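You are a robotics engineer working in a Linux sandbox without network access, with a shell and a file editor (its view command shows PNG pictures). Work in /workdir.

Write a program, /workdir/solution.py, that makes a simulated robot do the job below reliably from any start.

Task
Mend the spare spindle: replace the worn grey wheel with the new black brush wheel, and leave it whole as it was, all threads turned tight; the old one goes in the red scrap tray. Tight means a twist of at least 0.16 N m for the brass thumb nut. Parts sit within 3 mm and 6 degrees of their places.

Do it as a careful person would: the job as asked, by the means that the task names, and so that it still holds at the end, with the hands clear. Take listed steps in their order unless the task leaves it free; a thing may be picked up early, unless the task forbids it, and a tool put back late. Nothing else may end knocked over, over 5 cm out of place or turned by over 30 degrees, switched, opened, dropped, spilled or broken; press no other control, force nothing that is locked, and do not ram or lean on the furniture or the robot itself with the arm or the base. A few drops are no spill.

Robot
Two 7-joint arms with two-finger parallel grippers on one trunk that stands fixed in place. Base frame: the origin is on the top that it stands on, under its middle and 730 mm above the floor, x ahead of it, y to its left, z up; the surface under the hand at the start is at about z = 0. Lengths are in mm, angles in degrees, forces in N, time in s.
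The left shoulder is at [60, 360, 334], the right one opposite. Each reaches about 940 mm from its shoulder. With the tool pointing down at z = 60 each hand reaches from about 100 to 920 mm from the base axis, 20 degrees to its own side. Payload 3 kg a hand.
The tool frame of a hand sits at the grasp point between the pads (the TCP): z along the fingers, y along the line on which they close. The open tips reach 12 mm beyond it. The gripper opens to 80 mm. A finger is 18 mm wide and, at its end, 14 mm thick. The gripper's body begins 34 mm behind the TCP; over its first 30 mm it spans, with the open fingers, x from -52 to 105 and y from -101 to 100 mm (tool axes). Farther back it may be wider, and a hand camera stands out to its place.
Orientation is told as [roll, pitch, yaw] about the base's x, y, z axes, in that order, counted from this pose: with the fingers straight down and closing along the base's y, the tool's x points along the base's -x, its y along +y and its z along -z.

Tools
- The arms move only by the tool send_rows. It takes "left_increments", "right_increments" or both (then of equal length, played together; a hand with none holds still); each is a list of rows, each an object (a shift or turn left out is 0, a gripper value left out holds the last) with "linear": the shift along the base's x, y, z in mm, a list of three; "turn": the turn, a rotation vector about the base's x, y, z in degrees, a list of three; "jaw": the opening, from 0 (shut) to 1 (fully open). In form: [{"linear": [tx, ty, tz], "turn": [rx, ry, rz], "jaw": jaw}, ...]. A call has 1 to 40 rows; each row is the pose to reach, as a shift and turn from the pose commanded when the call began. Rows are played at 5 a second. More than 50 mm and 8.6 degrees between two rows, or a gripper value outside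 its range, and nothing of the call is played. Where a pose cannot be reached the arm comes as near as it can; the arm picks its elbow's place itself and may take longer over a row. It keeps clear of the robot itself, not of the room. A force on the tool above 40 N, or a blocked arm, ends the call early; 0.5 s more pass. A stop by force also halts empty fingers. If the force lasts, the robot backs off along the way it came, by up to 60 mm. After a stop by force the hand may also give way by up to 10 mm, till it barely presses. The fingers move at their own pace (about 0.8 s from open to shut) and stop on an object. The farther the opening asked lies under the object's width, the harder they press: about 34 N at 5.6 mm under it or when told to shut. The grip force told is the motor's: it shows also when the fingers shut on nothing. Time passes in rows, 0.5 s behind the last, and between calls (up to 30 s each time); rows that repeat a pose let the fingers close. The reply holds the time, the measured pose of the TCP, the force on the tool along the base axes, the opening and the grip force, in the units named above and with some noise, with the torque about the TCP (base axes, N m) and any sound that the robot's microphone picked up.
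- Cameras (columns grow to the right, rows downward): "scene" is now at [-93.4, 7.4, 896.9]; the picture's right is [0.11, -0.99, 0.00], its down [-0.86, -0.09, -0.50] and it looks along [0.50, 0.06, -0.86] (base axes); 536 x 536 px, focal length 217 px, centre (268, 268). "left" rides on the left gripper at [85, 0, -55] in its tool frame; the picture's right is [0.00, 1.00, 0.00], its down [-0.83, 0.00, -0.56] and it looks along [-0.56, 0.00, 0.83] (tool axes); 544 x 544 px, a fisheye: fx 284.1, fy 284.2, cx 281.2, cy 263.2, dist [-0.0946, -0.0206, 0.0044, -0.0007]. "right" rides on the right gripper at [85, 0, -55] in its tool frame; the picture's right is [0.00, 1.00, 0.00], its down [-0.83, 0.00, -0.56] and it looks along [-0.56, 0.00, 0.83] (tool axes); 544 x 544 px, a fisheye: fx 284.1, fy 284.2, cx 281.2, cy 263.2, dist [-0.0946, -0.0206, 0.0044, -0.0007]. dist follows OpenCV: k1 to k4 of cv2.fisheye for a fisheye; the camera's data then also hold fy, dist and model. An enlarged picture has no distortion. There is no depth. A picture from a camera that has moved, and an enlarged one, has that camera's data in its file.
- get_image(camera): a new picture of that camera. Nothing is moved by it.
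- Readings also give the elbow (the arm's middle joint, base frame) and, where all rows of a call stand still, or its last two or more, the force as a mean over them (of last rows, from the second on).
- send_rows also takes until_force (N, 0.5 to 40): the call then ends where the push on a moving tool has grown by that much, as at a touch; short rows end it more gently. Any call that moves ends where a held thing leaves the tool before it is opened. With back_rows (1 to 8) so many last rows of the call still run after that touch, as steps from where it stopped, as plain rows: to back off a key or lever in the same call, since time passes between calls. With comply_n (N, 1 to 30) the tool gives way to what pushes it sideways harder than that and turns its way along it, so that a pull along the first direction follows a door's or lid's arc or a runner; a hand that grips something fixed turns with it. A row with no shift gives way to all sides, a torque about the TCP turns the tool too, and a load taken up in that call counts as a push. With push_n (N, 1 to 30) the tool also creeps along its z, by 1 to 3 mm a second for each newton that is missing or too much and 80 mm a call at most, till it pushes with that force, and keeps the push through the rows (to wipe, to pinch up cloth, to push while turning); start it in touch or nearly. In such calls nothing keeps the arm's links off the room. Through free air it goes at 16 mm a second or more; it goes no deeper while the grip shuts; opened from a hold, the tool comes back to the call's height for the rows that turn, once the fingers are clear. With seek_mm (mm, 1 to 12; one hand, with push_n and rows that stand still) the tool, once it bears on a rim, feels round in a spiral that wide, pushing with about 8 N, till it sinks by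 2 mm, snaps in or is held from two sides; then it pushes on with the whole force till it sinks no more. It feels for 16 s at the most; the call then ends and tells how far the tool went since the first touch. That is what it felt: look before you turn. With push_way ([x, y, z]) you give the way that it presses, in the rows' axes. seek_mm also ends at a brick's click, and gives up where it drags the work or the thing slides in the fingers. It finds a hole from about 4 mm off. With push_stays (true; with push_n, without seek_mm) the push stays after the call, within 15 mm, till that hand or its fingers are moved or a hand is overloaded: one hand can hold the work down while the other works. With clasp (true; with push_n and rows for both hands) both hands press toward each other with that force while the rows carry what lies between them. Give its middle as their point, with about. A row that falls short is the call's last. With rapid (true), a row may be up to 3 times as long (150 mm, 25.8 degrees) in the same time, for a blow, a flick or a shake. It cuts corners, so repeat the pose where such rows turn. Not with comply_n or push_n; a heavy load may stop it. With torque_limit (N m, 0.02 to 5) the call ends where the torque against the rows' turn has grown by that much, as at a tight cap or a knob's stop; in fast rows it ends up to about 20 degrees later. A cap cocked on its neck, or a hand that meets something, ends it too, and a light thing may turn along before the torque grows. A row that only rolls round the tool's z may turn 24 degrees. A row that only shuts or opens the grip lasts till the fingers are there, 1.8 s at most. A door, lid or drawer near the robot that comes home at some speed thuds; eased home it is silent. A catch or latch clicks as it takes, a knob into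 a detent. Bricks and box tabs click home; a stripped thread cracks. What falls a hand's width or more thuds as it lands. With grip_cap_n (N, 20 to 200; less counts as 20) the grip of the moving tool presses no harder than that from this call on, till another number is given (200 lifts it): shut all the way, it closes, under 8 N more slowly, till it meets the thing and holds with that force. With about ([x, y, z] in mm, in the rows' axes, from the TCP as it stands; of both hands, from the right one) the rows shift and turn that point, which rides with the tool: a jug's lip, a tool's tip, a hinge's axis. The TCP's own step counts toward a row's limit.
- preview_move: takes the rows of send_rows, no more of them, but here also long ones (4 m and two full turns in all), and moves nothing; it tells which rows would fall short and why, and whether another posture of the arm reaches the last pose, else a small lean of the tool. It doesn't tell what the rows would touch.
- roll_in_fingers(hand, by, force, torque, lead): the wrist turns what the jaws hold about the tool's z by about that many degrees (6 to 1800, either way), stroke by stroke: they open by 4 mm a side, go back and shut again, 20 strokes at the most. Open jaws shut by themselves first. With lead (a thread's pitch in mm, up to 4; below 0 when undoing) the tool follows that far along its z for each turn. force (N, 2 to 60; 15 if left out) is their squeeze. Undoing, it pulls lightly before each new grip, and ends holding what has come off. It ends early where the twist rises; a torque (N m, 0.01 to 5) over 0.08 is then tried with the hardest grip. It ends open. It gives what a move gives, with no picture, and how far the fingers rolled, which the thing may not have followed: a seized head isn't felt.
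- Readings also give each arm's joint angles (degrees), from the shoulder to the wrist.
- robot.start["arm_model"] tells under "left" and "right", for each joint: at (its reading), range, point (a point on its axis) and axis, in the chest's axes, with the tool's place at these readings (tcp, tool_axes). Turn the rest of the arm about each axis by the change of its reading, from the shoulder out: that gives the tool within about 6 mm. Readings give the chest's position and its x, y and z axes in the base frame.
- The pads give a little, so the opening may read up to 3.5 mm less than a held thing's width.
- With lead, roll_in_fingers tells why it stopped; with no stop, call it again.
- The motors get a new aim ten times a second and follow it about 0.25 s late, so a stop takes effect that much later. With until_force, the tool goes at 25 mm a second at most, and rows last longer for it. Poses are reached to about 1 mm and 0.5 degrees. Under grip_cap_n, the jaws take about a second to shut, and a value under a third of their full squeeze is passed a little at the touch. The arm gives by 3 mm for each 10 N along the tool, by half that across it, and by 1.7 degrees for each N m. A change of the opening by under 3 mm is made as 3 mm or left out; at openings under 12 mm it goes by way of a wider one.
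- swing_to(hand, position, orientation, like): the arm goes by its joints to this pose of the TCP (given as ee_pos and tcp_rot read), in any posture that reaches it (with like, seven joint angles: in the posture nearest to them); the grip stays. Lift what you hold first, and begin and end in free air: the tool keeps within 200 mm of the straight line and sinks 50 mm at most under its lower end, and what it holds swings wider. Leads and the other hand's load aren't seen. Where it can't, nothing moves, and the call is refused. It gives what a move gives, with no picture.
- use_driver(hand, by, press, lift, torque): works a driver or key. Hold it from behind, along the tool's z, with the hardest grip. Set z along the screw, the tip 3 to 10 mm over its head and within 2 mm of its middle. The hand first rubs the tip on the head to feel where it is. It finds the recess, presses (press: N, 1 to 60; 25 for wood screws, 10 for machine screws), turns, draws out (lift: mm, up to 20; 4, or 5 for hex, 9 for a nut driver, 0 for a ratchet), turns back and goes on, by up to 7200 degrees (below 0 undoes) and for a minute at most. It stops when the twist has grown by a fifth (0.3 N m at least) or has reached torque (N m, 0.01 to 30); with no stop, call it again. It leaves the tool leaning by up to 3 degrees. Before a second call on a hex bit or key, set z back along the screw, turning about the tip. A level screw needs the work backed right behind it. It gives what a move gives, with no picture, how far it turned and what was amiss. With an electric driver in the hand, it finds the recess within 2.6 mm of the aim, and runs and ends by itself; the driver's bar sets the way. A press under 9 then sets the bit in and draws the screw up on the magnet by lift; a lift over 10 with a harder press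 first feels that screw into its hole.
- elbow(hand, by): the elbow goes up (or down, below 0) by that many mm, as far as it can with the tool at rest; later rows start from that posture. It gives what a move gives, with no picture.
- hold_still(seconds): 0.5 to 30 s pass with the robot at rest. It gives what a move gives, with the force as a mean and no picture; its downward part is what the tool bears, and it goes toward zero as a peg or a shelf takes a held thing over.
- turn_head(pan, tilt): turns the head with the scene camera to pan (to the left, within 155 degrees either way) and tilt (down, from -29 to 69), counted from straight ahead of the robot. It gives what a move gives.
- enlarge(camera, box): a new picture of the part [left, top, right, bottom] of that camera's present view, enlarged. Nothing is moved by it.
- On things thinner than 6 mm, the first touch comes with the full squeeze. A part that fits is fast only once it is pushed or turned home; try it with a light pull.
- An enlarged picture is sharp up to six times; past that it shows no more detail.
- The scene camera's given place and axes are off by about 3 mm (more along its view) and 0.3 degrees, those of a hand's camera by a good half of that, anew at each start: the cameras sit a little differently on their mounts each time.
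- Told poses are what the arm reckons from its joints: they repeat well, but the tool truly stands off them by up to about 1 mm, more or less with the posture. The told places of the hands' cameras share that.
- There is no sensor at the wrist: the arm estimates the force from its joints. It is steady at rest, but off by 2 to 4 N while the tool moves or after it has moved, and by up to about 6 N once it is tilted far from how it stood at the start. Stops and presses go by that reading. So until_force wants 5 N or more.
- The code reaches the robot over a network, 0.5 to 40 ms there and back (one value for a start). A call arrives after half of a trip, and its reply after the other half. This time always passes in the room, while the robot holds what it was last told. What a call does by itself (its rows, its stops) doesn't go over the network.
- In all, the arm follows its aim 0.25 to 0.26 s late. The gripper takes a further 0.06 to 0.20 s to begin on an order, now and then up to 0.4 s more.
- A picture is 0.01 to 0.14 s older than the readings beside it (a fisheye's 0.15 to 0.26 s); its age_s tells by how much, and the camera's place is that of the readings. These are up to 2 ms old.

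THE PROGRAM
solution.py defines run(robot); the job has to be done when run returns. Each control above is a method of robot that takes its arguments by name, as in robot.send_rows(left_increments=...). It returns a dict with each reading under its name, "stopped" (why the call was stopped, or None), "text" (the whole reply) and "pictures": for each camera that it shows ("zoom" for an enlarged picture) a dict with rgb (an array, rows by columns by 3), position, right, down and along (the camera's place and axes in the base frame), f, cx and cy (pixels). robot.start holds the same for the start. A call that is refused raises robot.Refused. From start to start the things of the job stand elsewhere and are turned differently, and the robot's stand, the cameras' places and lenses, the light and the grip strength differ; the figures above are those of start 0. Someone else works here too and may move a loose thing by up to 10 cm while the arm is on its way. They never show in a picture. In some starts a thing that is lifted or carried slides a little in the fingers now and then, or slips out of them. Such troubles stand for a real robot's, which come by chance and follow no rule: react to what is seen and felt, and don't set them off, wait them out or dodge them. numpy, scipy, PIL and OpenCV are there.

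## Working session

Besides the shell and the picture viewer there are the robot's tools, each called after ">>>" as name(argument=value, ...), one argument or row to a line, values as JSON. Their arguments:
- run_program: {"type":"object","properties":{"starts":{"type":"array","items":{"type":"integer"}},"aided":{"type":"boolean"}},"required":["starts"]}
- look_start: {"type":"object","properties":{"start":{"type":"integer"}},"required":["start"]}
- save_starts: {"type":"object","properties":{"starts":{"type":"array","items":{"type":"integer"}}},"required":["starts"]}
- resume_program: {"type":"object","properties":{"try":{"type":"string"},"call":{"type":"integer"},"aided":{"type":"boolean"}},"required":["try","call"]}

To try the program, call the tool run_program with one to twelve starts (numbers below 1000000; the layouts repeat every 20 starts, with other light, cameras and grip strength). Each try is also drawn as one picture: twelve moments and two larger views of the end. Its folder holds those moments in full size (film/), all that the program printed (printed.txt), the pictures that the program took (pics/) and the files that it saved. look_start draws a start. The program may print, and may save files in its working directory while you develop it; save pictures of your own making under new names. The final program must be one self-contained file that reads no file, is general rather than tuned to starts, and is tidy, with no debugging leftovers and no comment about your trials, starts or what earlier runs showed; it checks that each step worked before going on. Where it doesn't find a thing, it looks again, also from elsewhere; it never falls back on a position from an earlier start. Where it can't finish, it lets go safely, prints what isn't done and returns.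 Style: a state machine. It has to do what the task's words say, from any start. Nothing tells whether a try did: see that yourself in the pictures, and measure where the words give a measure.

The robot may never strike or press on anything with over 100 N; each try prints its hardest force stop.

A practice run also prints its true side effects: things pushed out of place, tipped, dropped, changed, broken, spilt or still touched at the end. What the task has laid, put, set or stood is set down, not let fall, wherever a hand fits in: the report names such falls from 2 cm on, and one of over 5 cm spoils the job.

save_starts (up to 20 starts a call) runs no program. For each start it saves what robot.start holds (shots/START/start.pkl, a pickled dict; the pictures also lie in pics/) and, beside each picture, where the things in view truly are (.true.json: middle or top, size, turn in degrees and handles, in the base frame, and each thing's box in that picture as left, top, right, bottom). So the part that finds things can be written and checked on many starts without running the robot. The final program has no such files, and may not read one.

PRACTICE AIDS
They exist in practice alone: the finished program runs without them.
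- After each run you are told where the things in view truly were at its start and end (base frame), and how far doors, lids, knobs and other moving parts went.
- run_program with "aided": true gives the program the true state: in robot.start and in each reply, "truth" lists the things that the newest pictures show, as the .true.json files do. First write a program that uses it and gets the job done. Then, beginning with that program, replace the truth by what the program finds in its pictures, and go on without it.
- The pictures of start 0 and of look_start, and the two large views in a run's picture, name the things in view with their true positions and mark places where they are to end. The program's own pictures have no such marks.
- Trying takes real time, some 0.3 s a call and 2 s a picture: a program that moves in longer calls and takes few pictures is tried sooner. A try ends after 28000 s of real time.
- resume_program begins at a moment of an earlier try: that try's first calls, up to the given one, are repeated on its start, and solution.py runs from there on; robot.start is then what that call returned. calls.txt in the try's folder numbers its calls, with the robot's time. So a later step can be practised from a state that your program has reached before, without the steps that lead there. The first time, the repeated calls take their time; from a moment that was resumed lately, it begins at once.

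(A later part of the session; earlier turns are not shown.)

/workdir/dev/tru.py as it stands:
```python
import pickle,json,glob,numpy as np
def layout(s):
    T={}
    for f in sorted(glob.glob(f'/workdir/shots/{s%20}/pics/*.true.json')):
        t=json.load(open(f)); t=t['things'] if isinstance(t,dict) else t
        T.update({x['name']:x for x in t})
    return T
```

```bash
cd /workdir; cat src/e_job.py; cat dev/dbg.py dev/build.sh dev/env.py
```

```text
# ---------------------------------------------------------------------------- the job

class Job:
    """The state machine. Each state is a method that does one step, checks it, and returns the next state."""

    SURE, GAUGED = 0.45, 0.5        # least score of a thing that is spotted, least share of a gauged edge
    MOST_TROUBLES, MOST_STEPS = 7, 250
    STROKE, TWIST = 270.0, 0.3

    def __init__(self, robot):
        self.link, self.bench = Link(robot), Bench()
        self.planner = Planner(robot.start, self.bench)
        self.hands = {side: Hand(self.link, side) for side in ('left', 'right')}
        self.main = self.hand = self.hands['left']
        self.part = None                # the part that is being dealt with
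        self.stance = {}                # at the spindle, by lean
        self.axis = {}                  # the shaft's, as the main hand sees it, by lean
        self.aside = np.zeros(2)
        self.firm = True                # the held part sits squarely in the fingers
        self.scrapped = self.tight = self.inspected = False
        self.troubles = Counter()

    def run(self):
        state = self.survey
        for _ in range(self.MOST_STEPS):
            try:
                state = state()
            except Trouble as trouble:
                print(f'{state.__name__}: {trouble.args[0]}')
                state = self.after_trouble(state, trouble)
            if state is None:
                break
        self.finish()

    def after_trouble(self, state, trouble):
        self.troubles[state, self.part] += 1
        if self.troubles[state, self.part] > self.MOST_TROUBLES:
            return None
        if isinstance(trouble, Slipped):
            self.bench.loose.pop(trouble.args[1], None)
        return self.recover

    # ---- helpers

    def clear_up(self, hand, z=CARRY_Z):
        """Rises clear of whatever the hand is at."""
        if hand.aim[2] < CARRY_Z - 1.0:
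            hover = at(hand.aim, min(hand.aim[2] + HOVER, CARRY_Z))
            hand.travel(hover, at(hand.aim[:2] + self.aside, CARRY_Z))
            self.aside = np.zeros(2)
        if hand.aim[2] < z - 1.0:
            hand.travel(at(hand.aim, z))

    def rest_arms(self, but=None):
        for hand in self.hands.values():
            if hand is not but and not hand.resting:
                self.clear_up(hand, SWING_Z)
                hand.rest()

    def stand(self, stances, xy, z):
        """Takes up the first stance from which the robot agrees to come down to z, and waits at CARRY_Z."""
        for stance in stances[:3] + stances[3:24:3]:
            hand = self.hand = self.hands[stance.side]
            self.rest_arms(but=hand)
            self.clear_up(hand, SWING_Z)
            place = grip_place(xy, stance.azimuth, stance.lean)
            try:
                hand.swing(at(place + stance.aside, SWING_Z), stance.azimuth, stance.lean, stance.joints)
            except Slipped:
                raise
            except Trouble:
                continue
            way = [at(place + stance.aside, CARRY_Z), at(place, min(z + HOVER, CARRY_Z)), at(place, z)]
            if hand.can_follow(*[(point, stance.azimuth) for point in way]):
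                hand.travel(way[0], jaw=None if hand.held else 1.0)
                return stance
        raise Trouble('no stance reaches the place')

    def stand_at_spindle(self, lean):
        """Brings the main hand over the shaft, always in the same stance for a lean."""
        low = self.bench.top_of(BLACK) + BLACK.grip if lean else NUT_TOP_Z + NUT.grip
        stances = [self.stance[lean]] if lean in self.stance else self.planner.stances(
            ['left'], self.bench.spindle, low, [lean], ('spindle',), turn=0.0 if lean else self.STROKE)
        self.stance[lean] = self.stand(stances, self.axis.get(lean, self.bench.spindle), low)

    def gauge(self, part, guess, reach, rises=(0.0,)):
        """Looks closely at a part's top: the view and the top's middle, or None for that."""
        view = self.hand.look(guess, part.hub + reach + 6.0)
        share, top = gauge_top(view, part, guess, reach, rises)
        return view, top if share > self.GAUGED else None

    def gauge_nut(self):
        """The height of the top of the nut on its thread."""
        _, top = self.gauge(NUT, at(self.axis[NUT.lean], NUT_TOP_Z), 5.0, np.arange(-2.0, 13.0, 2.0))
        if top is None or length(top[:2] - self.axis[NUT.lean]) > 4.0:
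            raise Trouble('the nut is not seen on the shaft')
        return top[2]

    def gauge_held(self):
        """From the TCP to the middle of the held part's top, or None if that is not seen."""
        hand, part = self.hand, self.hand.held
        usual = at(-grip_place(np.zeros(2), hand.azimuth, hand.lean), -part.grip)
        _, top = self.gauge(part, hand.position + usual, 9.0, np.arange(-8.0, 5.0, 2.0))
        return None if top is None else top - hand.position

    def out_in_the_open(self, part):
        """A test for places at which this part could lie, so that nothing else is taken for it."""
        def allowed(points):
            ground = at(points, 0.0)
            others = self.bench.off_things(ground + 10.0 * UP, (part, 'tray', 'spindle'))
            return (self.bench.off_room(ground) > 0.0) & (others > 0.0) & (length(points[..., :2] - self.bench.spindle) > 30.0)
        return allowed

    def head_views(self):
        """The whole table as the head sees it past the resting arms."""
        self.rest_arms()
        self.link.call('turn_head', pan=0.0, tilt=66.0)
        self.link.call('hold_still', seconds=0.5)
        return View(self.link.picture('scene'))

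    def head_tiles(self, whole):
        for y in (-130.0, 260.0, -480.0):
            centre = np.array([330.0, y, 0.0])
            yield centre, View(self.link.picture('scene', whole.box_round(centre, 300.0)))

    # ---- states

    def survey(self):
        """Finds the table, the leaflet, the tray, the spindle and the new wheel."""
        bench, whole = self.bench, self.head_views()
        (bench.far_edge, bench.left_edge, bench.right_edge), (bench.leaflet, bench.leaflet_yaw) = spot_table(whole)
        score, tray, yaw = spot_tray(whole, np.array([350.0, 0.0, TRAY_HEIGHT / 2]), 600.0)
        if score < self.SURE:
            raise Trouble('the scrap tray is not seen')
        bench.tray, bench.tray_yaw = tray[:2], yaw
        tiles = list(self.head_tiles(whole))
        score, spindle = max((spot_spindle(view, centre, 330.0, lambda points: bench.off_room(at(points, 0.0)) > 30.0)
                              for centre, view in tiles), key=lambda entry: entry[0])
        if score < 0.3:
            raise Trouble('the spindle is not seen')
        bench.spindle = spindle[:2]
        self.spot_in(tiles, BLACK)
        return self.sight_shaft

    def spot_in(self, tiles, part):
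        score, top = max((spot_part(view, part, at(centre, part.height), 400.0, self.out_in_the_open(part))
                          for centre, view in tiles), key=lambda entry: entry[0])
        if score > self.SURE:
            self.bench.loose[part] = top
        return score > self.SURE

    def sight_shaft(self):
        """Looks at the nut from several sides, for the shaft's axis and for the camera's place on the hand."""
        hand, bench = self.main, self.bench
        hand.camera_shift = np.zeros(3)
        self.stand_at_spindle(NUT.lean)
        view, top = self.gauge(NUT, at(bench.spindle, NUT_TOP_Z), 28.0, (-4.0, 0.0, 4.0))
        if top is None:
            raise Trouble('the nut is not seen')
        bench.spindle = along_ray(view, top, NUT_TOP_Z)[:2]
        sightings = []
        for height, turn in ((60.0, 0.0), (60.0, 180.0), (18.0, 0.0), (18.0, -180.0)):
            if turn:
                hand.roll(turn)
            else:
                hand.travel(at(bench.spindle, NUT_TOP_Z + height))
            view, top = self.gauge(NUT, at(bench.spindle, NUT_TOP_Z), 16.0, (-6.0, -3.0, 0.0, 3.0, 6.0))
            if top is None:
                raise Trouble('the nut is not seen')
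            sightings.append((view, hand.tool, top))
        bench.spindle, hand.camera_shift = sight_axis(sightings)
        self.stand_at_spindle(LEAN)
        hand.travel(at(hand.aim, NUT_TOP_Z + 20.0))
        view, top = self.gauge(NUT, at(bench.spindle, NUT_TOP_Z), 6.0)
        if top is None or length(top - at(bench.spindle, NUT_TOP_Z)) > 4.0:
            raise Trouble('the views of the nut disagree')
        self.axis = {NUT.lean: bench.spindle, LEAN: along_ray(view, top, NUT_TOP_Z)[:2]}
        return self.choose

    def choose(self):
        """Picks the next step from what is where."""
        stack, hand = self.bench.stack, self.hand
        rebuilding = stack == MENDED[:len(stack)] and self.scrapped
        if hand.held is GREY:
            return self.scrap
        if hand.held:
            fits = hand is self.main and hand.lean == hand.held.lean and self.firm
            if not (rebuilding and hand.held is MENDED[len(stack)] and fits):
                return self.park
            return self.start_nut if hand.held is NUT else self.put_on
        if stack != MENDED[:len(stack)]:
            self.part = stack[-1]
            return self.undo_nut if self.part is NUT else self.take_off
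        if stack != MENDED or not self.scrapped:
            self.part = MENDED[len(stack)] if self.scrapped else GREY
            return self.pick_up if self.part in self.bench.loose else self.search
        if not self.tight:
            return self.tighten
        return None if self.inspected else self.inspect

    def undo_nut(self):
        """Turns the nut up its thread, stroke by stroke, till a light pull lifts it."""
        hand, axis = self.main, self.axis[NUT.lean]
        self.stand_at_spindle(NUT.lean)
        top, rise = self.gauge_nut(), PITCH * self.STROKE / 360.0
        hand.travel(at(axis, top + 16.0), jaw=0.65)
        if not hand.feel_to(top + NUT.grip, 10.0, hand.SLIDE_STEP):
            raise Trouble('the fingers met something beside the nut')
        while top < SHAFT_TIP_Z + NUT.height + 3.0:
            if not hand.take(NUT):
                raise Trouble('the fingers missed the nut')
            hand.held = None
            if hand.roll(self.STROKE, rise):
                raise Trouble('the stroke was stopped')
            top += rise
            if top > SHAFT_TIP_Z + NUT.height - 4.0:
                if hand.feel_to(top + NUT.grip + 5.0, 6.0, 1.0):
                    return self.lift_off()
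                hand.play([(at(axis, top + NUT.grip), hand.azimuth)])
            hand.set_jaw(0.65)
            hand.roll(-self.STROKE)
        raise Trouble('the nut has not come free')

    def take_off(self):
        """Grips the uppermost part by its hub and draws it up the shaft."""
        hand, part = self.main, self.part
        self.stand_at_spindle(LEAN)
        z = self.bench.top_of(part) + part.grip
        hand.travel(at(grip_place(self.axis[LEAN], hand.azimuth, LEAN), SHAFT_TIP_Z + 22.0))
        if not hand.feel_to(z, 12.0, hand.SLIDE_STEP) and hand.position[2] > z + 2.0:
            raise Trouble('the hand met something beside the shaft')
        if not hand.take(part):
            raise Trouble(f'the fingers missed the {part.name}')
        return self.lift_off()

    def lift_off(self):
        hand, part = self.main, self.bench.stack.pop()
        hand.held = part
        if not self.slide(SHAFT_TIP_Z + part.height + part.grip + 6.0):
            hand.set_jaw(1.0)
            self.bench.stack.append(part)
            raise Trouble(f'the {part.name} sticks on the shaft')
        self.clear_up(hand)
        return self.choose

    def slide(self, z):
        """Slides the held part along the shaft, and gives way sideways where it rubs."""
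        hand = self.hand
        for _ in range(4):
            if hand.feel_to(z, 14.0, hand.SLIDE_STEP):
                return True
            hand.play([(hand.aim + at(np.clip(0.1 * hand.force, -1.0, 1.0), 0.0), hand.azimuth)])
        return False

    def carry_to(self, options, z):
        """Carries the held part to the first (place, azimuth) at which the robot agrees to lower it to z."""
        hand = self.hand
        for place, azimuth in options[:3] + options[3:60:6]:
            goal = grip_place(place, azimuth, hand.lean)
            if hand.can_follow((at(goal, CARRY_Z), azimuth), (at(goal, z), azimuth)):
                hand.travel((at(goal, CARRY_Z), azimuth))
                return place
        return None

    def set_down(self, floor):
        """Lowers the held part till it stands, lets go and rises. Tells whether it got down to the floor."""
        hand, part = self.hand, self.hand.held
        z = floor + part.height + part.grip
        hand.travel(at(hand.aim, z + 45.0))
        if hand.feel_to(z + 6.0, 8.0, hand.SLIDE_STEP):
            hand.feel_to(z - 0.5, 6.0, hand.TOUCH_STEP)
        down = hand.position[2] < z + 13.0
        if down:
            hand.set_jaw(1.0)
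        self.clear_up(hand)
        return down

    def park(self):
        """Stands the held part on a free place of the table."""
        hand, part = self.hand, self.hand.held
        options = self.planner.parkings(hand, part)
        place = self.carry_to(options, part.height + part.grip)
        if place is None:
            raise Trouble(f'no free place for the {part.name} is in reach')
        if not self.set_down(0.0):
            self.bench.taken.append(place)
            raise Trouble('something lies on the place')
        self.bench.loose[part] = at(place, part.height)
        self.see_loose(part)
        return self.choose

    def see_loose(self, part, reach=130.0):
        """Looks for a part round the place where it was last known. Tells how far from there it is."""
        known = self.bench.loose.pop(part)
        score, top = spot_part(self.hand.look(known, reach + 30.0), part, known, reach, self.out_in_the_open(part))
        if score < self.SURE:
            raise Trouble(f'the {part.name} is not where it was')
        self.bench.loose[part] = top
        return length(top - known)

    def see_tray(self):
        """Looks for the tray round the place where it was last known. Tells how far from there it is."""
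        known = at(self.bench.tray, TRAY_HEIGHT - 5.0)
        self.hand.check_hold(self.link.call('hold_still', seconds=0.5))
        view = View(self.link.picture(self.hand.side), self.hand.tool @ self.hand.camera_shift)
        score, tray, yaw = spot_tray(view, known, 130.0)
        if score < 0.35:
            raise Trouble('the scrap tray is not where it was')
        self.bench.tray, self.bench.tray_yaw = tray[:2], yaw
        return length(tray - known)

    def scrap(self):
        """Lays the worn wheel in the tray."""
        hand, bench = self.hand, self.bench
        z = TRAY_FLOOR + GREY.height + GREY.grip
        azimuths = hand.azimuth + np.arange(-180.0, 181.0, 15.0)
        ease = self.planner.carries(hand, GREY, np.tile(bench.tray, (len(azimuths), 1)), azimuths, z, ('tray',))
        order = np.argsort(np.abs(azimuths - hand.azimuth) / 400.0 - ease)
        if self.carry_to([(bench.tray, azimuths[i]) for i in order if ease[i] > Planner.LEAST_EASE], z) is None:
            self.stand(self.planner.stances([hand.side], bench.tray, z, [hand.lean], ('tray', GREY)), bench.tray, z)
        hand.travel(at(grip_place(bench.tray, hand.azimuth, hand.lean), z + 46.0))
        if self.see_tray() > 25.0:
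            self.clear_up(hand)
            return self.scrap
        hand.travel(at(grip_place(bench.tray, hand.azimuth, hand.lean), z + 45.0))
        if not self.set_down(TRAY_FLOOR):
            raise Trouble('the worn wheel met something over the tray')
        bench.loose[GREY] = at(bench.tray, TRAY_FLOOR + GREY.height)
        self.see_loose(GREY)
        self.see_tray()
        self.scrapped = self.in_tray(bench.loose[GREY])
        return self.choose

    def in_tray(self, top):
        offset = at(top[:2] - self.bench.tray, 0.0)
        return max(abs(offset @ heading(self.bench.tray_yaw + turn)) for turn in (0.0, 90.0)) < TRAY_HALF - DISC_RADIUS + 4.0

    def pick_up(self):
        """Takes a part from the table, with the main hand as it is to be fitted if that can be done."""
        part, bench = self.part, self.bench
        top = bench.loose[part]
        z, near = top[2] + part.grip, self.stance[part.lean].joints
        stances = self.planner.stances(['left'], top, z, [part.lean], (part,), near)
        if not stances or stances[0].ease < 0.4 or self.troubles[self.pick_up, part] > 2:
            stances = self.planner.stances(self.hands, top, z, {part.lean, part.lean / 2, 0.0}, (part,))
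        stance = self.stand(stances, top[:2], z)
        hand = self.hand
        if self.see_loose(part) > 25.0:
            return self.pick_up
        self.aside, top = stance.aside, bench.loose[part]
        hand.travel(at(grip_place(top, hand.azimuth, hand.lean), z + HOVER))
        view, seen = self.gauge(part, top, 12.0, (-4.0, 0.0, 4.0))
        if seen is None:
            raise Trouble(f'the {part.name} is not under the hand')
        if hand is self.main and abs(seen[2] - top[2]) > 2.5:
            top = at(seen, seen[2])
        else:
            top = along_ray(view, seen, top[2])
        hand.travel(at(grip_place(top, hand.azimuth, hand.lean), top[2] + part.grip + 25.0))
        if hand.feel_to(top[2] + part.grip + 4.0, 8.0, hand.SLIDE_STEP):
            hand.feel_to(top[2] + part.grip, 6.0, hand.TOUCH_STEP)
        if hand.position[2] > top[2] + part.grip + 3.0 or not hand.take(part):
            raise Trouble(f'the fingers missed the {part.name}')
        del bench.loose[part]
        self.firm = True
        self.clear_up(hand)
        return self.choose

    def carry_to_spindle(self, azimuth, z):
        """Brings the held part over the shaft, with the hand facing as given but for whole turns."""
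        hand, axis = self.main, self.axis[self.main.lean]
        azimuths = hand.azimuth + wrapped(azimuth - hand.azimuth) + np.array([0.0, -360.0, 360.0])
        ease = self.planner.carries(hand, hand.held, np.tile(axis, (3, 1)), azimuths, z, ('spindle',))
        if ease.max() < 0.3 or self.carry_to([(axis, azimuths[ease.argmax()])], z) is None:
            self.stand_at_spindle(hand.lean)
            if abs(wrapped(azimuth - hand.azimuth)) > 1.0:
                hand.roll(self.STROKE, turn=hand.ROW_TURN)

    def over_shaft(self):
        """Sets the held part's bore just over the shaft's tip. Gives the way from the TCP to its top, or None."""
        hand, part = self.main, self.main.held
        offset = self.gauge_held()
        usual = at(-grip_place(np.zeros(2), hand.azimuth, hand.lean), -part.grip)
        if offset is None or length(offset - usual) > 4.5:
            self.firm = False
            return None
        hand.travel(at(self.axis[hand.lean], SHAFT_TIP_Z + part.height + 4.0) - offset)
        return offset

    def put_on(self):
        """Slides the held part down the shaft to its seat."""
        hand, part = self.main, self.main.held
        self.carry_to_spindle(self.stance[LEAN].azimuth, self.bench.top_of(part) + part.grip)
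        offset = self.over_shaft()
        if offset is None:
            return self.park
        over, seat = hand.aim, self.bench.top_of(part) - offset[2]
        for nudge in [np.zeros(3), *(1.5 * heading(np.arange(0.0, 360.0, 90.0)))]:
            hand.travel(over + nudge)
            if hand.feel_to(over[2] - 12.0, 7.0, hand.TOUCH_STEP):
                break
            hand.travel(at(hand.aim, over[2]))
        else:
            self.firm = False
            raise Trouble(f'the {part.name} does not go over the shaft')
        if self.slide(seat + 4.0):
            hand.feel_to(seat - 1.0, 6.0, hand.TOUCH_STEP)
        if hand.position[2] > seat + 8.0:
            self.firm = False
            raise Trouble(f'the {part.name} sticks on the shaft')
        hand.set_jaw(1.0)
        self.bench.stack.append(part)
        hand.travel(at(hand.aim, max(hand.aim[2] + 15.0, SHAFT_TIP_Z)))
        _, top = self.gauge(part, at(self.axis[LEAN], self.bench.top_of(part)), 4.0, (0.0, 3.0, 6.0))
        if top is not None and top[2] > self.bench.top_of(part) + 3.0:
            print(f'the {part.name} looks {top[2] - self.bench.top_of(part):.1f} mm high')
        self.clear_up(hand)
        return self.choose

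    def start_nut(self):
        """Sets the nut on the shaft and turns it till a light pull no longer lifts it."""
        hand, axis = self.main, self.axis[NUT.lean]
        self.carry_to_spindle(self.stance[NUT.lean].azimuth + self.STROKE, NUT_TOP_Z + NUT.grip)
        if self.over_shaft() is None:
            return self.park
        hand.feel_to(hand.aim[2] - 8.0, 5.0, 1.0)
        hand.roll(-self.STROKE, pivot=axis, turn=12.0, push_n=5.0)
        if hand.feel_to(hand.aim[2] + 5.0, 6.0, 1.0):
            raise Trouble('the thread has not caught')
        hand.set_jaw(0.65)
        self.bench.stack.append(NUT)
        return self.choose

    def tighten(self):
        """Runs the nut down, and twists it till the wrist has felt the twist twice over."""
        hand, axis = self.main, self.axis[NUT.lean]
        self.stand_at_spindle(NUT.lean)
        top, fall = self.gauge_nut(), PITCH * self.STROKE / 360.0
        hand.travel(at(axis, top + 16.0), jaw=0.65)
        if not hand.feel_to(top + NUT.grip, 10.0, hand.SLIDE_STEP):
            raise Trouble('the fingers met something beside the nut')
        while top - fall > NUT_TOP_Z:
            hand.roll(self.STROKE)
            if not hand.take(NUT):
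                raise Trouble('the fingers missed the nut')
            hand.held = None
            if hand.roll(-self.STROKE, -fall):
                raise Trouble('the stroke was stopped')
            top -= fall
            hand.set_jaw(0.65)
        felt = 0
        for _ in range(8):
            reply = self.link.call('roll_in_fingers', hand=hand.side, by=180.0, force=40.0, torque=self.TWIST, lead=PITCH)
            hand.take_stock()
            felt = felt + 1 if 'twist' in (reply['stopped'] or '') else 0
            if felt == 2:
                self.tight = True
                hand.set_jaw(1.0)
                return self.choose
        raise Trouble('the nut has not come tight')

    def inspect(self):
        """Checks that the nut is as low as it was, and that the worn wheel is still in the tray."""
        self.stand_at_spindle(NUT.lean)
        excess = self.gauge_nut() - NUT_TOP_Z
        print(f'the nut stands {excess:+.1f} mm from where it stood')
        self.inspected = True
        return self.choose

    def search(self):
        """Looks for a part that is not where it was known to be."""
        if self.spot_in(self.head_tiles(self.head_views()), self.part):
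            return self.choose
        raise Trouble(f'the {self.part.name} is not seen')

    def recover(self):
        """Gets the hand clear after a step that went wrong."""
        hand = self.hand
        if not hand.held:
            hand.set_jaw(1.0)
        if hand.aim[2] < CARRY_Z - 20.0:
            self.slide(min(hand.aim[2] + 150.0, CARRY_Z) if length(hand.aim[:2] - self.bench.spindle) < 20.0 else hand.aim[2] + 15.0)
        self.clear_up(hand)
        if self.bench.spindle is None:
            return self.survey
        return self.choose if self.axis else self.sight_shaft

    def finish(self):
        """Puts down what is held, takes the hands clear, and tells what is not done."""
        try:
            if self.hand.held:
                self.park()
            self.rest_arms()
        except Trouble as trouble:
            print(f'finish: {trouble.args[0]}')
        undone = [f'the {part.name} is not on the spindle' for part in MENDED if part not in self.bench.stack]
        undone += ['the worn wheel is not in the tray'] * (not self.scrapped) + ['the nut is not tight'] * (not self.tight)
        print('Not done: ' + '; '.join(undone) if undone else 'The spindle is mended.')


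def run(robot):
    Job(robot).run()


# ======== development harness ========
import time as _time, pickle as _pickle, traceback as _tb, builtins as _b
_LOG=open('log.txt','w'); _T={}; _N=[0]; _J=[None]; _DATA=[]
np.set_printoptions(precision=1,suppress=True,linewidth=200)
def _log(*a): _b.print(*a,file=_LOG,flush=True)
def print(*a): _b.print(*a); _log('!!',*a)
def _true(name):
    t=_T.get(name)
    return None if t is None else (np.array([*t['centre'][:2],t['foot_top_z'][1]]),t['tilt'])
_call=Link.call
def _dcall(self,name,**k):
    _N[0]+=1
    try: r=_call(self,name,**k)
    except Trouble as e: _log('  #%d'%_N[0],name,'REFUSED',e); _N[0]-=0; raise
    t=r.get('truth')
    if t and r.get('pictures'):
        _T.update({x['name']:x for x in (t['things'] if isinstance(t,dict) else t)})
    if name in('send_rows','swing_to','roll_in_fingers'):
        side=k.get('hand') or ('left' if 'left_increments' in k else 'right')
        ex=[l for l in r['text'].split('\n') if not l.startswith(('left_','right_','chest','head','clock','left joints','right joints','taken'))]
        opt={a:b for a,b in k.items() if a in('until_force','push_n','torque_limit','seek_mm')}
        _log('  #%d %.0fs %s %s'%(_N[0],r['clock'],name[:4],side[0]),opt or '','p',r[side+'_ee_pos'],'F',r[side+'_ft_force'],'w',r[side+'_width'],'ff',r[side+'_finger_force'],'q',[round(x) for x in r[side+'_joint angles']] if name=='swing_to' else '',' | '.join(e[:170] for e in ex))
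    elif name=='preview_move' and any('short' in x for x in r): _log('  #%d preview'%_N[0],r['text'][:200])
    return r
Link.call=_dcall
def _wrap_seen(name):
    f=globals()[name]
    def g(view,part,centre,*a,**k):
        t=_time.process_time(); out=f(view,part,centre,*a,**k); tr=_true(part.name)
        _log('    %s #%d %s %.2f'%(name,_N[0],part.name,out[0]),out[1],'err',tr and out[1]-tr[0],'tilt',tr and tr[1],'%.1fs'%(_time.process_time()-t))
        _DATA.append(dict(f=name,call=_N[0],part=part.name,pic={a:b for a,b in view.picture.items() if a!='rgb'},pos=view.position,centre=centre,args=[x for x in a if not callable(x)],out=out,truth=dict(_T),state=_J[0].now,held=bool(_J[0].hand.held),tool=_J[0].hand.tool,tcp=_J[0].hand.position))
        return out
    globals()[name]=g
_wrap_seen('gauge_top'); _wrap_seen('spot_part')
_st=spot_tray
def spot_tray(view,centre,reach):
    out=_st(view,centre,reach); t=_T.get('spindle scrap')
    _log('    spot_tray #%d %.2f'%(_N[0],out[0]),out[1],out[2],'err',t and out[1][:2]-t['top'][:2]); return out
def _wrap_state(name):
    f=getattr(Job,name)
    def g(self):
        self.now=name; _log('== %s %s t=%.0f call %d'%(name,self.part and self.part.name,self.link.readings['clock'],_N[0])); return f(self)
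    g.__name__=name; setattr(Job,name,g)
for _n in 'survey sight_shaft undo_nut take_off park scrap pick_up put_on start_nut tighten inspect search recover finish'.split(): _wrap_state(_n)
def run(robot):
    j=_J[0]=Job(robot); j.now=''
    try: j.run()
    except Exception: _b.print(_tb.format_exc()[-900:]); _log(_tb.format_exc())
    _pickle.dump(_DATA,open('data.pkl','wb'))
#!/bin/bash
cd /workdir; cat src/[a-z]_*.py > solution.py
if [ "$1" = dbg ]; then cat dev/dbg.py >> solution.py; fi
python3 -c "import ast;ast.parse(open('solution.py').read())" && wc -l solution.py
import sys,glob,json,time,pickle; sys.path.insert(0,'/workdir/dev')
from tru import *
exec(''.join(open('/workdir/src/'+f).read() for f in('a_facts.py','b_vision.py','c_plan.py')))
np.set_printoptions(precision=2,suppress=True,linewidth=200)
def load(f):
    f=f.replace('.png',''); p=json.load(open(f+'.json')); p['rgb']=cv2.imread(f+'.png')[...,::-1].copy(); return p
def pics(run): return sorted(glob.glob(f'/workdir/runs/{run}/pics/*.png'))[3:]
```

```bash
cd /workdir; ls runs; grep -n '==\|!!' runs/014_start0/log.txt | head -60; grep -n '==\|!!' runs/014_start10/log.txt | head -70
```

```text
002_start2
003_start2
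004_start2
005_start2
006_start2
007_start2
008_start2
009_start2
010_start0
010_start1
010_start10
010_start12
010_start14
010_start17
010_start19
010_start3
010_start5
010_start6
010_start7
010_start9
011_start0
011_start1
011_start2
011_start3
012_start1
013_start3
014_start0
014_start10
014_start2
014_start5
1:== survey None t=0 call 0
8:== sight_shaft None t=5 call 8
26:== undo_nut brass thumb nut t=40 call 33
69:== park brass thumb nut t=122 call 77
77:== take_off clamp flange t=136 call 86
86:== park clamp flange t=148 call 95
94:== take_off calico mop t=162 call 104
103:== park calico mop t=176 call 113
111:== take_off red spacer t=191 call 122
120:== park red spacer t=206 call 131
128:== take_off brown brush wheel t=219 call 140
137:== park brown brush wheel t=236 call 149
145:== take_off worn grey wheel t=247 call 158
154:== scrap worn grey wheel t=266 call 167
166:== pick_up black brush wheel t=283 call 182
180:!! pick_up: the black brush wheel slipped out
181:== recover black brush wheel t=300 call 198
185:== search black brush wheel t=303 call 201
188:!! search: the left hand did not swing to its pose
189:== recover black brush wheel t=307 call 203
191:!! recover: send_rows was refused (row 1 steps farther than a row can; nothing moved)
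192:== recover black brush wheel t=307 call 204
194:!! recover: send_rows was refused (row 1 steps farther than a row can; nothing moved)
195:== recover black brush wheel t=307 call 205
197:!! recover: send_rows was refused (row 1 steps farther than a row can; nothing moved)
198:== recover black brush wheel t=307 call 206
200:!! recover: send_rows was refused (row 1 steps farther than a row can; nothing moved)
201:== recover black brush wheel t=307 call 207
203:!! recover: send_rows was refused (row 1 steps farther than a row can; nothing moved)
204:== recover black brush wheel t=307 call 208
206:!! recover: send_rows was refused (row 1 steps farther than a row can; nothing moved)
207:== recover black brush wheel t=307 call 209
209:!! recover: send_rows was refused (row 1 steps farther than a row can; nothing moved)
210:== recover black brush wheel t=307 call 210
212:!! recover: send_rows was refused (row 1 steps farther than a row can; nothing moved)
213:== finish black brush wheel t=307 call 211
215:!! finish: the left hand did not swing to its pose
216:!! Not done: the black brush wheel is not on the spindle; the brown brush wheel is not on the spindle; the red spacer is not on the spindle; the calico mop is not on the spindle; the clamp flange is not on the spindle; the brass thumb nut is not on the spindle; the nut is not tight
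1:== survey None t=0 call 0
8:== sight_shaft None t=6 call 8
26:== undo_nut brass thumb nut t=42 call 33
69:== park brass thumb nut t=124 call 77
77:== take_off clamp flange t=136 call 86
86:== park clamp flange t=148 call 95
94:== take_off calico mop t=161 call 104
103:== park calico mop t=174 call 113
111:== take_off red spacer t=188 call 122
120:== park red spacer t=202 call 131
128:== take_off brown brush wheel t=214 call 140
137:== park brown brush wheel t=231 call 149
145:== take_off worn grey wheel t=246 call 158
154:== scrap worn grey wheel t=266 call 167
166:== pick_up black brush wheel t=283 call 182
179:== park black brush wheel t=301 call 197
187:== pick_up black brush wheel t=312 call 206
199:== park black brush wheel t=328 call 220
206:== pick_up black brush wheel t=337 call 228
218:== park black brush wheel t=353 call 242
226:== pick_up black brush wheel t=364 call 251
238:!! pick_up: the black brush wheel slipped out
239:== recover black brush wheel t=381 call 265
241:== search black brush wheel t=382 call 266
247:== pick_up black brush wheel t=386 call 274
258:== park black brush wheel t=404 call 287
266:== pick_up black brush wheel t=415 call 296
278:!! pick_up: the black brush wheel slipped out
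279:== recover black brush wheel t=430 call 310
282:== search black brush wheel t=432 call 312
288:== pick_up black brush wheel t=436 call 320
299:== park black brush wheel t=454 call 333
307:== pick_up black brush wheel t=465 call 342
319:== park black brush wheel t=480 call 356
327:== pick_up black brush wheel t=491 call 365
339:== park black brush wheel t=507 call 379
347:== pick_up black brush wheel t=517 call 388
359:!! pick_up: the black brush wheel slipped out
360:== recover black brush wheel t=532 call 402
364:== search black brush wheel t=535 call 405
370:== pick_up black brush wheel t=540 call 413
381:== park black brush wheel t=558 call 426
389:== pick_up black brush wheel t=568 call 435
401:== park black brush wheel t=584 call 449
409:== pick_up black brush wheel t=595 call 458
421:== park black brush wheel t=610 call 472
429:== pick_up black brush wheel t=620 call 481
441:== park black brush wheel t=636 call 495
449:== pick_up black brush wheel t=647 call 504
461:== park black brush wheel t=663 call 518
469:== pick_up black brush wheel t=673 call 527
481:== park black brush wheel t=689 call 541
489:== pick_up black brush wheel t=699 call 550
501:== park black brush wheel t=715 call 564
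509:== pick_up black brush wheel t=725 call 573
521:== park black brush wheel t=741 call 587
529:== pick_up black brush wheel t=752 call 596
541:== park black brush wheel t=767 call 610
549:== pick_up black brush wheel t=778 call 619
561:!! pick_up: the black brush wheel slipped out
562:== recover black brush wheel t=792 call 633
566:== search black brush wheel t=796 call 636
572:== pick_up black brush wheel t=800 call 644
583:== park black brush wheel t=818 call 657
591:== pick_up black brush wheel t=829 call 666
603:== park black brush wheel t=845 call 680
611:== pick_up black brush wheel t=855 call 689
623:== park black brush wheel t=871 call 703
631:== pick_up black brush wheel t=881 call 712
643:== park black brush wheel t=897 call 726
```

```bash
cd /workdir; sed -n 166,192p runs/014_start0/log.txt | cut -c1-330; echo; sed -n 166,290p runs/014_start10/log.txt | cut -c1-260
```

```text
== pick_up black brush wheel t=283 call 182
  #183 285s send l  p [274.4, 285.1, 339.5] F [0.1, 1.1, -1.8] w 79.9 ff 0.0 q  
  #184 swing_to REFUSED swing_to was refused (it found no way there; nothing moved)
  #185 swing_to REFUSED swing_to was refused (it found no way there; nothing moved)
  #186 288s swin l  p [316.5, -258.9, 339.7] F [-2.0, 0.0, -1.2] w 79.9 ff 0.1 q [57, 41, -2, 61, 40, 106, 56] 
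  #188 289s send l  p [316.2, -258.6, 215.3] F [-0.3, -0.3, -0.5] w 79.9 ff 0.0 q  
    spot_part #190 black brush wheel 0.94 [ 199.6 -291.2   30. ] err [ 0.6 -1.2  0. ] tilt 0 0.3s
  #191 292s send l  p [202.2, -291.0, 78.7] F [0.4, -1.1, -0.9] w 79.9 ff 0.0 q  
    gauge_top #193 black brush wheel 1.00 [ 199.1 -290.    31.3] err [ 0.1 -0.   1.3] tilt 0 0.1s
  #194 294s send l  p [201.4, -290.3, 60.0] F [-0.5, -0.9, -0.7] w 79.9 ff 0.1 q  
  #195 296s send l {'until_force': 8.0} p [202.0, -290.5, 38.5] F [-0.2, -0.8, -0.9] w 79.9 ff 0.0 q  
  #196 297s send l {'until_force': 6.0} p [201.4, -290.3, 34.8] F [-0.8, 1.1, 0.3] w 79.9 ff 0.1 q  
  #197 298s send l  p [201.5, -290.3, 34.8] F [-0.6, 1.0, 0.4] w 40.7 ff 33.4 q  
  #198 300s send l  p [246.0, -278.5, 132.7] F [0.7, -1.0, -2.1] w 0.0 ff 26.0 q  stopped in row 6 (left hand): the held thing left the tool; the commanded pose is now the measured one
!! pick_up: the black brush wheel slipped out
== recover black brush wheel t=300 call 198
  #199 301s send l  p [245.8, -278.6, 132.6] F [0.3, -0.5, -0.8] w 79.9 ff 0.1 q  
  #200 302s send l {'until_force': 14.0} p [245.6, -278.7, 148.0] F [0.5, -0.3, -1.1] w 79.9 ff 0.0 q  
  #201 303s send l  p [359.7, -250.4, 215.2] F [-0.8, -0.4, -2.1] w 79.9 ff 0.1 q  
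== search black brush wheel t=303 call 201
  #202 305s send l  p [359.1, -250.8, 340.0] F [-0.9, -0.4, -1.9] w 79.9 ff 0.0 q  
  #203 307s swin l  p [446.5, -132.3, 399.3] F [0.1, 0.6, -0.1] w 79.9 ff 0.0 q [43, 27, -3, 73, 32, 103, 42] the left wrist leant on something, up to 106 N | hardest press of base, trunk or arm so far: 59 N | stops so far: 1 | stopped (left hand): the arm was blocked; the commanded pose is now the measured one
!! search: the left hand did not swing to its pose
== recover black brush wheel t=307 call 203
  #204 send_rows REFUSED send_rows was refused (row 1 steps farther than a row can; nothing moved)
!! recover: send_rows was refused (row 1 steps farther than a row can; nothing moved)
== recover black brush wheel t=307 call 204

== pick_up black brush wheel t=283 call 182
  #183 286s send l  p [374.3, 185.4, 340.1] F [0.1, 1.8, 0.3] w 80.0 ff 0.1 q  
  #184 288s swin l  p [429.7, 400.3, 470.4] F [-0.7, 0.2, -1.7] w 80.0 ff 0.1 q [-6, -34, 0, 131, 0, 83, -6] 
  #185 289s swin r  p [293.1, -500.3, 340.4] F [0.2, -2.3, 0.3] w 80.0 ff 0.0 q [-21, -20, 1, 139, -14, 105, -18] 
  #187 290s send r  p [292.9, -500.7, 214.4] F [-2.1, -0.4, 1.0] w 80.0 ff 0.1 q  
    spot_part #189 black brush wheel 0.89 [ 290.8 -499.4   30. ] err [ 1.8 -0.4  0. ] tilt 0 0.4s
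  #190 293s send r  p [293.3, -498.6, 79.3] F [-1.6, -0.9, 0.8] w 80.0 ff 0.1 q  
    gauge_top #192 black brush wheel 0.96 [ 290.3 -498.8   31.9] err [1.3 0.2 1.9] tilt 0 0.0s
  #193 295s send r  p [292.8, -498.9, 59.8] F [-1.5, -3.1, 1.7] w 80.0 ff 0.0 q  
  #194 296s send r {'until_force': 8.0} p [292.7, -499.3, 38.3] F [-1.2, -2.8, 0.9] w 80.0 ff 0.1 q  
  #195 297s send r {'until_force': 6.0} p [293.1, -498.9, 34.7] F [-3.0, -1.0, 1.1] w 80.0 ff 0.1 q  
  #196 299s send r  p [293.0, -498.9, 34.6] F [-2.9, -0.9, 1.8] w 40.0 ff 36.3 q  
  #197 301s send r  p [293.4, -498.8, 215.6] F [-2.0, -1.2, -0.1] w 40.0 ff 36.5 q  
== park black brush wheel t=301 call 197
  #199 303s send r  p [327.4, -449.5, 214.7] F [-1.6, -2.5, -0.2] w 40.0 ff 36.7 q  
  #200 304s send r  p [327.1, -449.7, 79.1] F [-2.0, -1.6, 0.1] w 40.0 ff 36.7 q  
  #201 306s send r {'until_force': 8.0} p [327.2, -449.8, 40.8] F [-2.9, -1.6, 0.1] w 40.0 ff 36.9 q  
  #202 308s send r {'until_force': 6.0} p [327.7, -449.9, 35.0] F [-3.2, -2.7, 0.7] w 40.0 ff 37.1 q  
  #203 309s send r  p [327.5, -449.7, 33.9] F [-3.2, -1.9, 1.1] w 80.0 ff 0.1 q  
  #204 311s send r  p [327.3, -449.6, 216.0] F [-3.2, -1.1, -0.6] w 80.0 ff 0.0 q  
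    spot_part #206 black brush wheel 0.89 [ 325.  -449.3   30. ] err [ 2.  -0.3  0. ] tilt 0 0.4s
== pick_up black brush wheel t=312 call 206
  #207 315s send r  p [326.9, -450.1, 340.1] F [-0.8, -2.3, -1.5] w 80.0 ff 0.0 q  
  #208 316s swin r  p [327.9, -449.3, 339.9] F [-1.3, -3.2, -1.3] w 80.0 ff 0.1 q [-13, -16, 2, 135, -8, 107, -11] 
  #210 317s send r  p [327.2, -449.7, 215.0] F [-2.3, -2.6, -0.1] w 80.0 ff 0.0 q  
    spot_part #212 black brush wheel 0.89 [ 325.  -449.3   30. ] err [ 2.  -0.3  0. ] tilt 0 0.4s
  #213 320s send r  p [327.6, -449.7, 79.3] F [-1.2, -2.1, 1.3] w 80.0 ff 0.1 q  
    gauge_top #215 black brush wheel 0.97 [ 324.4 -448.5   32.2] err [1.4 0.5 2.2] tilt 0 0.1s
  #216 322s send r  p [327.3, -448.3, 59.5] F [-1.5, -1.4, 0.6] w 80.0 ff 0.0 q  
  #217 323s send r {'until_force': 8.0} p [327.0, -448.5, 38.3] F [-2.4, -1.0, 0.7] w 80.0 ff 0.1 q  
  #218 324s send r {'until_force': 6.0} p [327.1, -448.5, 34.4] F [-2.7, -1.8, 2.2] w 80.0 ff 0.0 q  
  #219 326s send r  p [327.1, -448.5, 34.4] F [-2.7, -1.5, 2.1] w 40.0 ff 37.5 q  
  #220 328s send r  p [326.7, -448.4, 215.2] F [-1.5, -2.3, 0.0] w 40.0 ff 37.3 q  
== park black brush wheel t=328 call 220
  #222 329s send r  p [327.8, -449.9, 214.9] F [-2.0, -1.8, 1.2] w 40.0 ff 37.2 q  
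  #223 331s send r  p [327.5, -449.5, 79.3] F [-1.9, -1.7, -0.4] w 39.4 ff 37.2 q  
  #224 333s send r {'until_force': 8.0} p [327.8, -449.5, 42.7] F [-2.6, -1.6, 0.1] w 39.4 ff 36.7 q  stopped in row 8 (right hand): the force on the tool changed by as much as was asked; the commanded pose now lies on the row's line, as far along as the tool 
  #225 334s send r  p [327.8, -449.5, 42.7] F [-2.3, -1.4, -0.5] w 79.5 ff 0.0 q  
  #226 336s send r  p [327.5, -450.0, 215.2] F [-3.2, -2.1, -1.4] w 79.5 ff 0.0 q  
    spot_part #228 black brush wheel 0.89 [ 325.  -449.3   30. ] err [ 2.  -0.3  0. ] tilt 0 0.4s
== pick_up black brush wheel t=337 call 228
  #229 340s send r  p [327.0, -450.5, 340.2] F [-2.2, -1.2, -0.1] w 79.5 ff 0.1 q  
  #230 341s swin r  p [327.1, -449.1, 339.6] F [-2.2, -1.0, 0.5] w 79.5 ff 0.0 q [-11, -16, 0, 135, -9, 107, -10] 
  #232 342s send r  p [327.3, -449.5, 214.7] F [-2.5, -1.0, 0.6] w 79.5 ff 0.1 q  
    spot_part #234 black brush wheel 0.89 [ 325.  -448.6   30. ] err [2.  0.4 0. ] tilt 0 0.4s
  #235 345s send r  p [327.8, -448.5, 79.7] F [-2.7, -0.5, 0.6] w 79.5 ff 0.0 q  
    gauge_top #237 black brush wheel 0.96 [ 324.5 -448.4   32. ] err [1.5 0.6 2. ] tilt 0 0.1s
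  #238 347s send r  p [327.4, -448.4, 59.7] F [-3.0, -1.4, 0.1] w 79.5 ff 0.0 q  
  #239 348s send r {'until_force': 8.0} p [327.1, -448.2, 38.3] F [-1.9, -1.4, 1.0] w 79.5 ff 0.1 q  
  #240 350s send r {'until_force': 6.0} p [327.1, -448.3, 34.6] F [-1.7, -2.1, 2.0] w 79.5 ff 0.0 q  
  #241 351s send r  p [327.2, -448.2, 34.7] F [-1.7, -1.8, 1.9] w 40.0 ff 35.5 q  
  #242 353s send r  p [327.3, -448.4, 214.9] F [-1.7, -1.6, -0.3] w 40.0 ff 35.3 q  
== park black brush wheel t=353 call 242
  #244 354s send r  p [327.3, -449.6, 214.4] F [-1.3, -0.2, 0.3] w 40.0 ff 35.4 q  
  #245 356s send r  p [327.3, -449.7, 78.9] F [-1.6, -1.1, 0.8] w 40.0 ff 35.7 q  
  #246 358s send r {'until_force': 8.0} p [327.6, -449.9, 41.2] F [-2.0, -1.9, 0.1] w 40.0 ff 35.6 q  
  #247 360s send r {'until_force': 6.0} p [327.1, -450.0, 34.6] F [-1.6, -1.1, 1.4] w 40.0 ff 35.2 q  
  #248 361s send r  p [327.1, -450.0, 34.6] F [-1.6, -1.2, 1.6] w 80.0 ff 0.1 q  
  #249 363s send r  p [327.3, -450.3, 215.4] F [-1.4, -1.4, -0.1] w 80.0 ff 0.0 q  
    spot_part #251 black brush wheel 0.89 [ 325.7 -450.    30. ] err [1.7 0.  0. ] tilt 0 0.4s
== pick_up black brush wheel t=364 call 251
  #252 367s send r  p [327.1, -450.2, 340.1] F [-1.2, -1.0, -1.6] w 80.0 ff 0.0 q  
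  #253 368s swin r  p [326.9, -452.1, 340.1] F [-0.3, -0.9, -2.1] w 80.0 ff 0.0 q [-31, -20, -3, 140, 19, 103, 24] 
  #255 370s send r  p [327.2, -452.5, 214.9] F [-0.5, -1.5, 0.1] w 80.0 ff 0.0 q  
    spot_part #257 black brush wheel 0.88 [ 325.7 -451.7   30. ] err [ 1.7 -1.7  0. ] tilt 0 0.1s
  #258 372s send r  p [326.7, -453.5, 79.3] F [-0.3, -2.6, -0.4] w 80.0 ff 0.0 q  
    gauge_top #260 black brush wheel 0.76 [ 325.3 -450.7   32.4] err [ 1.3 -0.7  2.4] tilt 0 0.1s
  #261 374s send r  p [326.3, -453.2, 60.1] F [-0.5, -0.6, -0.7] w 80.0 ff 0.1 q  
  #262 376s send r {'until_force': 8.0} p [326.7, -453.0, 38.3] F [-1.0, -1.0, -1.3] w 80.0 ff 0.1 q  
  #263 377s send r {'until_force': 6.0} p [326.8, -453.2, 34.3] F [-0.1, -1.1, -0.7] w 80.0 ff 0.1 q  
  #264 378s send r  p [326.8, -453.2, 34.2] F [0.0, -0.9, -0.6] w 40.0 ff 36.7 q  
  #265 381s send r  p [326.1, -453.1, 214.2] F [0.3, -1.0, -0.7] w 0.0 ff 28.1 q  heard: thud | stopped in row 8 (right hand): the held thing left the tool; the commanded pose is now the measured one
!! pick_up: the black brush wheel slipped out
== recover black brush wheel t=381 call 265
  #266 382s send r  p [326.2, -453.0, 214.2] F [0.2, -0.7, -0.7] w 75.1 ff 2.3 q  
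== search black brush wheel t=382 call 266
  #267 383s send r  p [325.6, -453.6, 340.1] F [-2.4, -0.7, -1.3] w 79.8 ff 0.1 q  
  #268 384s swin r  p [430.3, -400.0, 470.3] F [-1.0, 0.8, 1.4] w 79.8 ff 0.0 q [-2, -34, -3, 131, -2, 83, -4] 
    spot_part #272 black brush wheel 0.58 [ 330.  -449.3   30. ] err [3.  0.7 0. ] tilt 0 1.0s
    spot_part #273 black brush wheel 0.09 [274.1   1.7  30. ] err [-52.9 451.7   0. ] tilt 0 0.9s
    spot_part #274 black brush wheel 0.90 [ 330.  -450.9   30. ] err [ 3.  -0.9  0. ] tilt 0 0.8s
== pick_up black brush wheel t=386 call 274
  #275 392s swin r  p [331.3, -453.6, 339.8] F [-0.7, -0.4, -0.9] w 79.8 ff 0.0 q [-31, -19, -3, 139, 19, 103, 24] 
  #277 393s send r  p [331.1, -453.3, 214.7] F [-0.1, -0.2, 0.1] w 79.8 ff 0.1 q  
    spot_part #279 black brush wheel 0.88 [ 328.3 -452.6   30. ] err [ 1.3 -2.6  0. ] tilt 0 0.1s
  #280 396s send r  p [330.1, -454.5, 79.2] F [-0.3, -2.2, -1.0] w 79.8 ff 0.1 q  
    gauge_top #282 black brush wheel 0.74 [ 328.4 -451.    32.3] err [ 1.4 -1.   2.3] tilt 0 0.1s
  #283 398s send r  p [330.1, -453.6, 60.4] F [-0.4, -0.5, 0.0] w 79.8 ff 0.1 q  
  #284 399s send r {'until_force': 8.0} p [330.0, -453.6, 38.5] F [-0.9, -1.1, -1.2] w 79.8 ff 0.0 q  
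  #285 400s send r {'until_force': 6.0} p [329.9, -453.5, 34.5] F [-0.1, -1.1, -1.0] w 79.8 ff 0.0 q  
  #286 402s send r  p [329.8, -453.6, 34.5] F [-0.1, -1.1, -1.2] w 40.0 ff 36.9 q  
  #287 404s send r  p [329.5, -453.5, 214.5] F [-1.5, -1.9, -1.6] w 40.0 ff 36.9 q  
== park black brush wheel t=404 call 287
  #289 405s send r  p [326.3, -452.4, 215.3] F [-0.4, -2.5, -0.8] w 40.0 ff 36.7 q  
  #290 407s send r  p [325.9, -452.0, 78.7] F [-1.8, -0.5, -1.7] w 40.0 ff 36.6 q  
  #291 409s send r {'until_force': 8.0} p [326.7, -451.5, 40.7] F [-0.8, -1.4, -0.8] w 40.0 ff 37.1 q  
  #292 411s send r {'until_force': 6.0} p [326.3, -451.9, 34.6] F [-3.0, -0.6, -1.3] w 40.0 ff 37.1 q  
  #293 412s send r  p [326.4, -451.9, 34.5] F [-3.0, -0.5, -0.8] w 80.0 ff 0.0 q  
  #294 414s send r  p [325.1, -451.7, 215.4] F [-1.5, -0.6, -1.6] w 80.0 ff 0.0 q  
    spot_part #296 black brush wheel 0.87 [ 326.7 -450.    30. ] err [ 1.7 -2.   0. ] tilt 0 0.1s
== pick_up black brush wheel t=415 call 296
  #297 418s send r  p [325.7, -451.9, 340.1] F [-0.1, -2.4, -3.1] w 80.0 ff 0.1 q  
  #298 418s swin r  p [328.1, -452.8, 340.3] F [-0.4, -2.1, -2.0] w 80.0 ff 0.0 q [-30, -20, -4, 140, 19, 103, 24] 
  #300 420s send r  p [327.7, -452.0, 215.2] F [-0.8, -2.0, -0.8] w 80.0 ff 0.1 q  
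    spot_part #302 black brush wheel 0.88 [ 326.7 -450.    30. ] err [ 1.7 -2.   0. ] tilt 0 0.1s
  #303 422s send r  p [328.4, -452.4, 78.9] F [-0.9, -2.0, -1.1] w 80.0 ff 0.1 q  
    gauge_top #305 black brush wheel 0.72 [ 326.6 -448.7   32.4] err [ 1.6 -0.7  2.4] tilt 0 0.1s
  #306 424s send r  p [327.6, -450.9, 59.0] F [-2.8, -1.3, -0.3] w 80.0 ff 0.0 q  
  #307 425s send r {'until_force': 8.0} p [328.0, -450.7, 38.9] F [-1.2, -1.3, 0.2] w 80.0 ff 0.1 q  
  #308 426s send r {'until_force': 6.0} p [328.3, -450.7, 35.0] F [-1.8, -1.8, 0.1] w 80.0 ff 0.0 q  
  #309 428s send r  p [328.3, -450.6, 35.0] F [-1.9, -2.1, 0.5] w 40.0 ff 37.3 q  
  #310 430s send r  p [327.8, -451.1, 196.0] F [-0.7, -1.7, -0.9] w 0.0 ff 11.8 q  heard: thud | stopped in row 8 (right hand): the held thing left the tool; the commanded pose is now the measured one
!! pick_up: the black brush wheel slipped out
== recover black brush wheel t=430 call 310
  #311 431s send r  p [327.6, -451.1, 195.7] F [-1.5, -1.6, -0.7] w 79.8 ff 0.1 q  
  #312 432s send r  p [327.7, -451.3, 215.4] F [-0.5, -1.0, -0.5] w 79.8 ff 0.0 q  
== search black brush wheel t=432 call 312
  #313 433s send r  p [327.6, -450.8, 339.8] F [-0.4, -1.1, -1.1] w 79.8 ff 0.0 q  
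  #314 434s swin r  p [429.8, -399.7, 469.9] F [-0.6, 1.0, 1.0] w 79.8 ff 0.1 q [-2, -34, -3, 131, -2, 83, -5] 
    spot_part #318 black brush wheel 0.67 [ 331.1 -445.1   30. ] err [2.1 0.9 0. ] tilt 0 1.0s
    spot_part #319 black brush wheel 0.08 [274.1   1.7  30. ] err [-54.9 447.7   0. ] tilt 0 0.9s
    spot_part #320 black brush wheel 0.90 [ 331.1 -446.4   30. ] err [ 2.1 -0.4  0. ] tilt 0 0.8s
== pick_up black brush wheel t=436 call 320
  #321 442s swin r  p [332.2, -448.4, 340.0] F [-0.6, -0.1, -0.8] w 79.8 ff 0.1 q [-30, -20, -3, 139, 19, 103, 24] 
  #323 444s send r  p [333.0, -448.7, 214.7] F [-1.0, -1.8, -0.6] w 79.8 ff 0.1 q  
```

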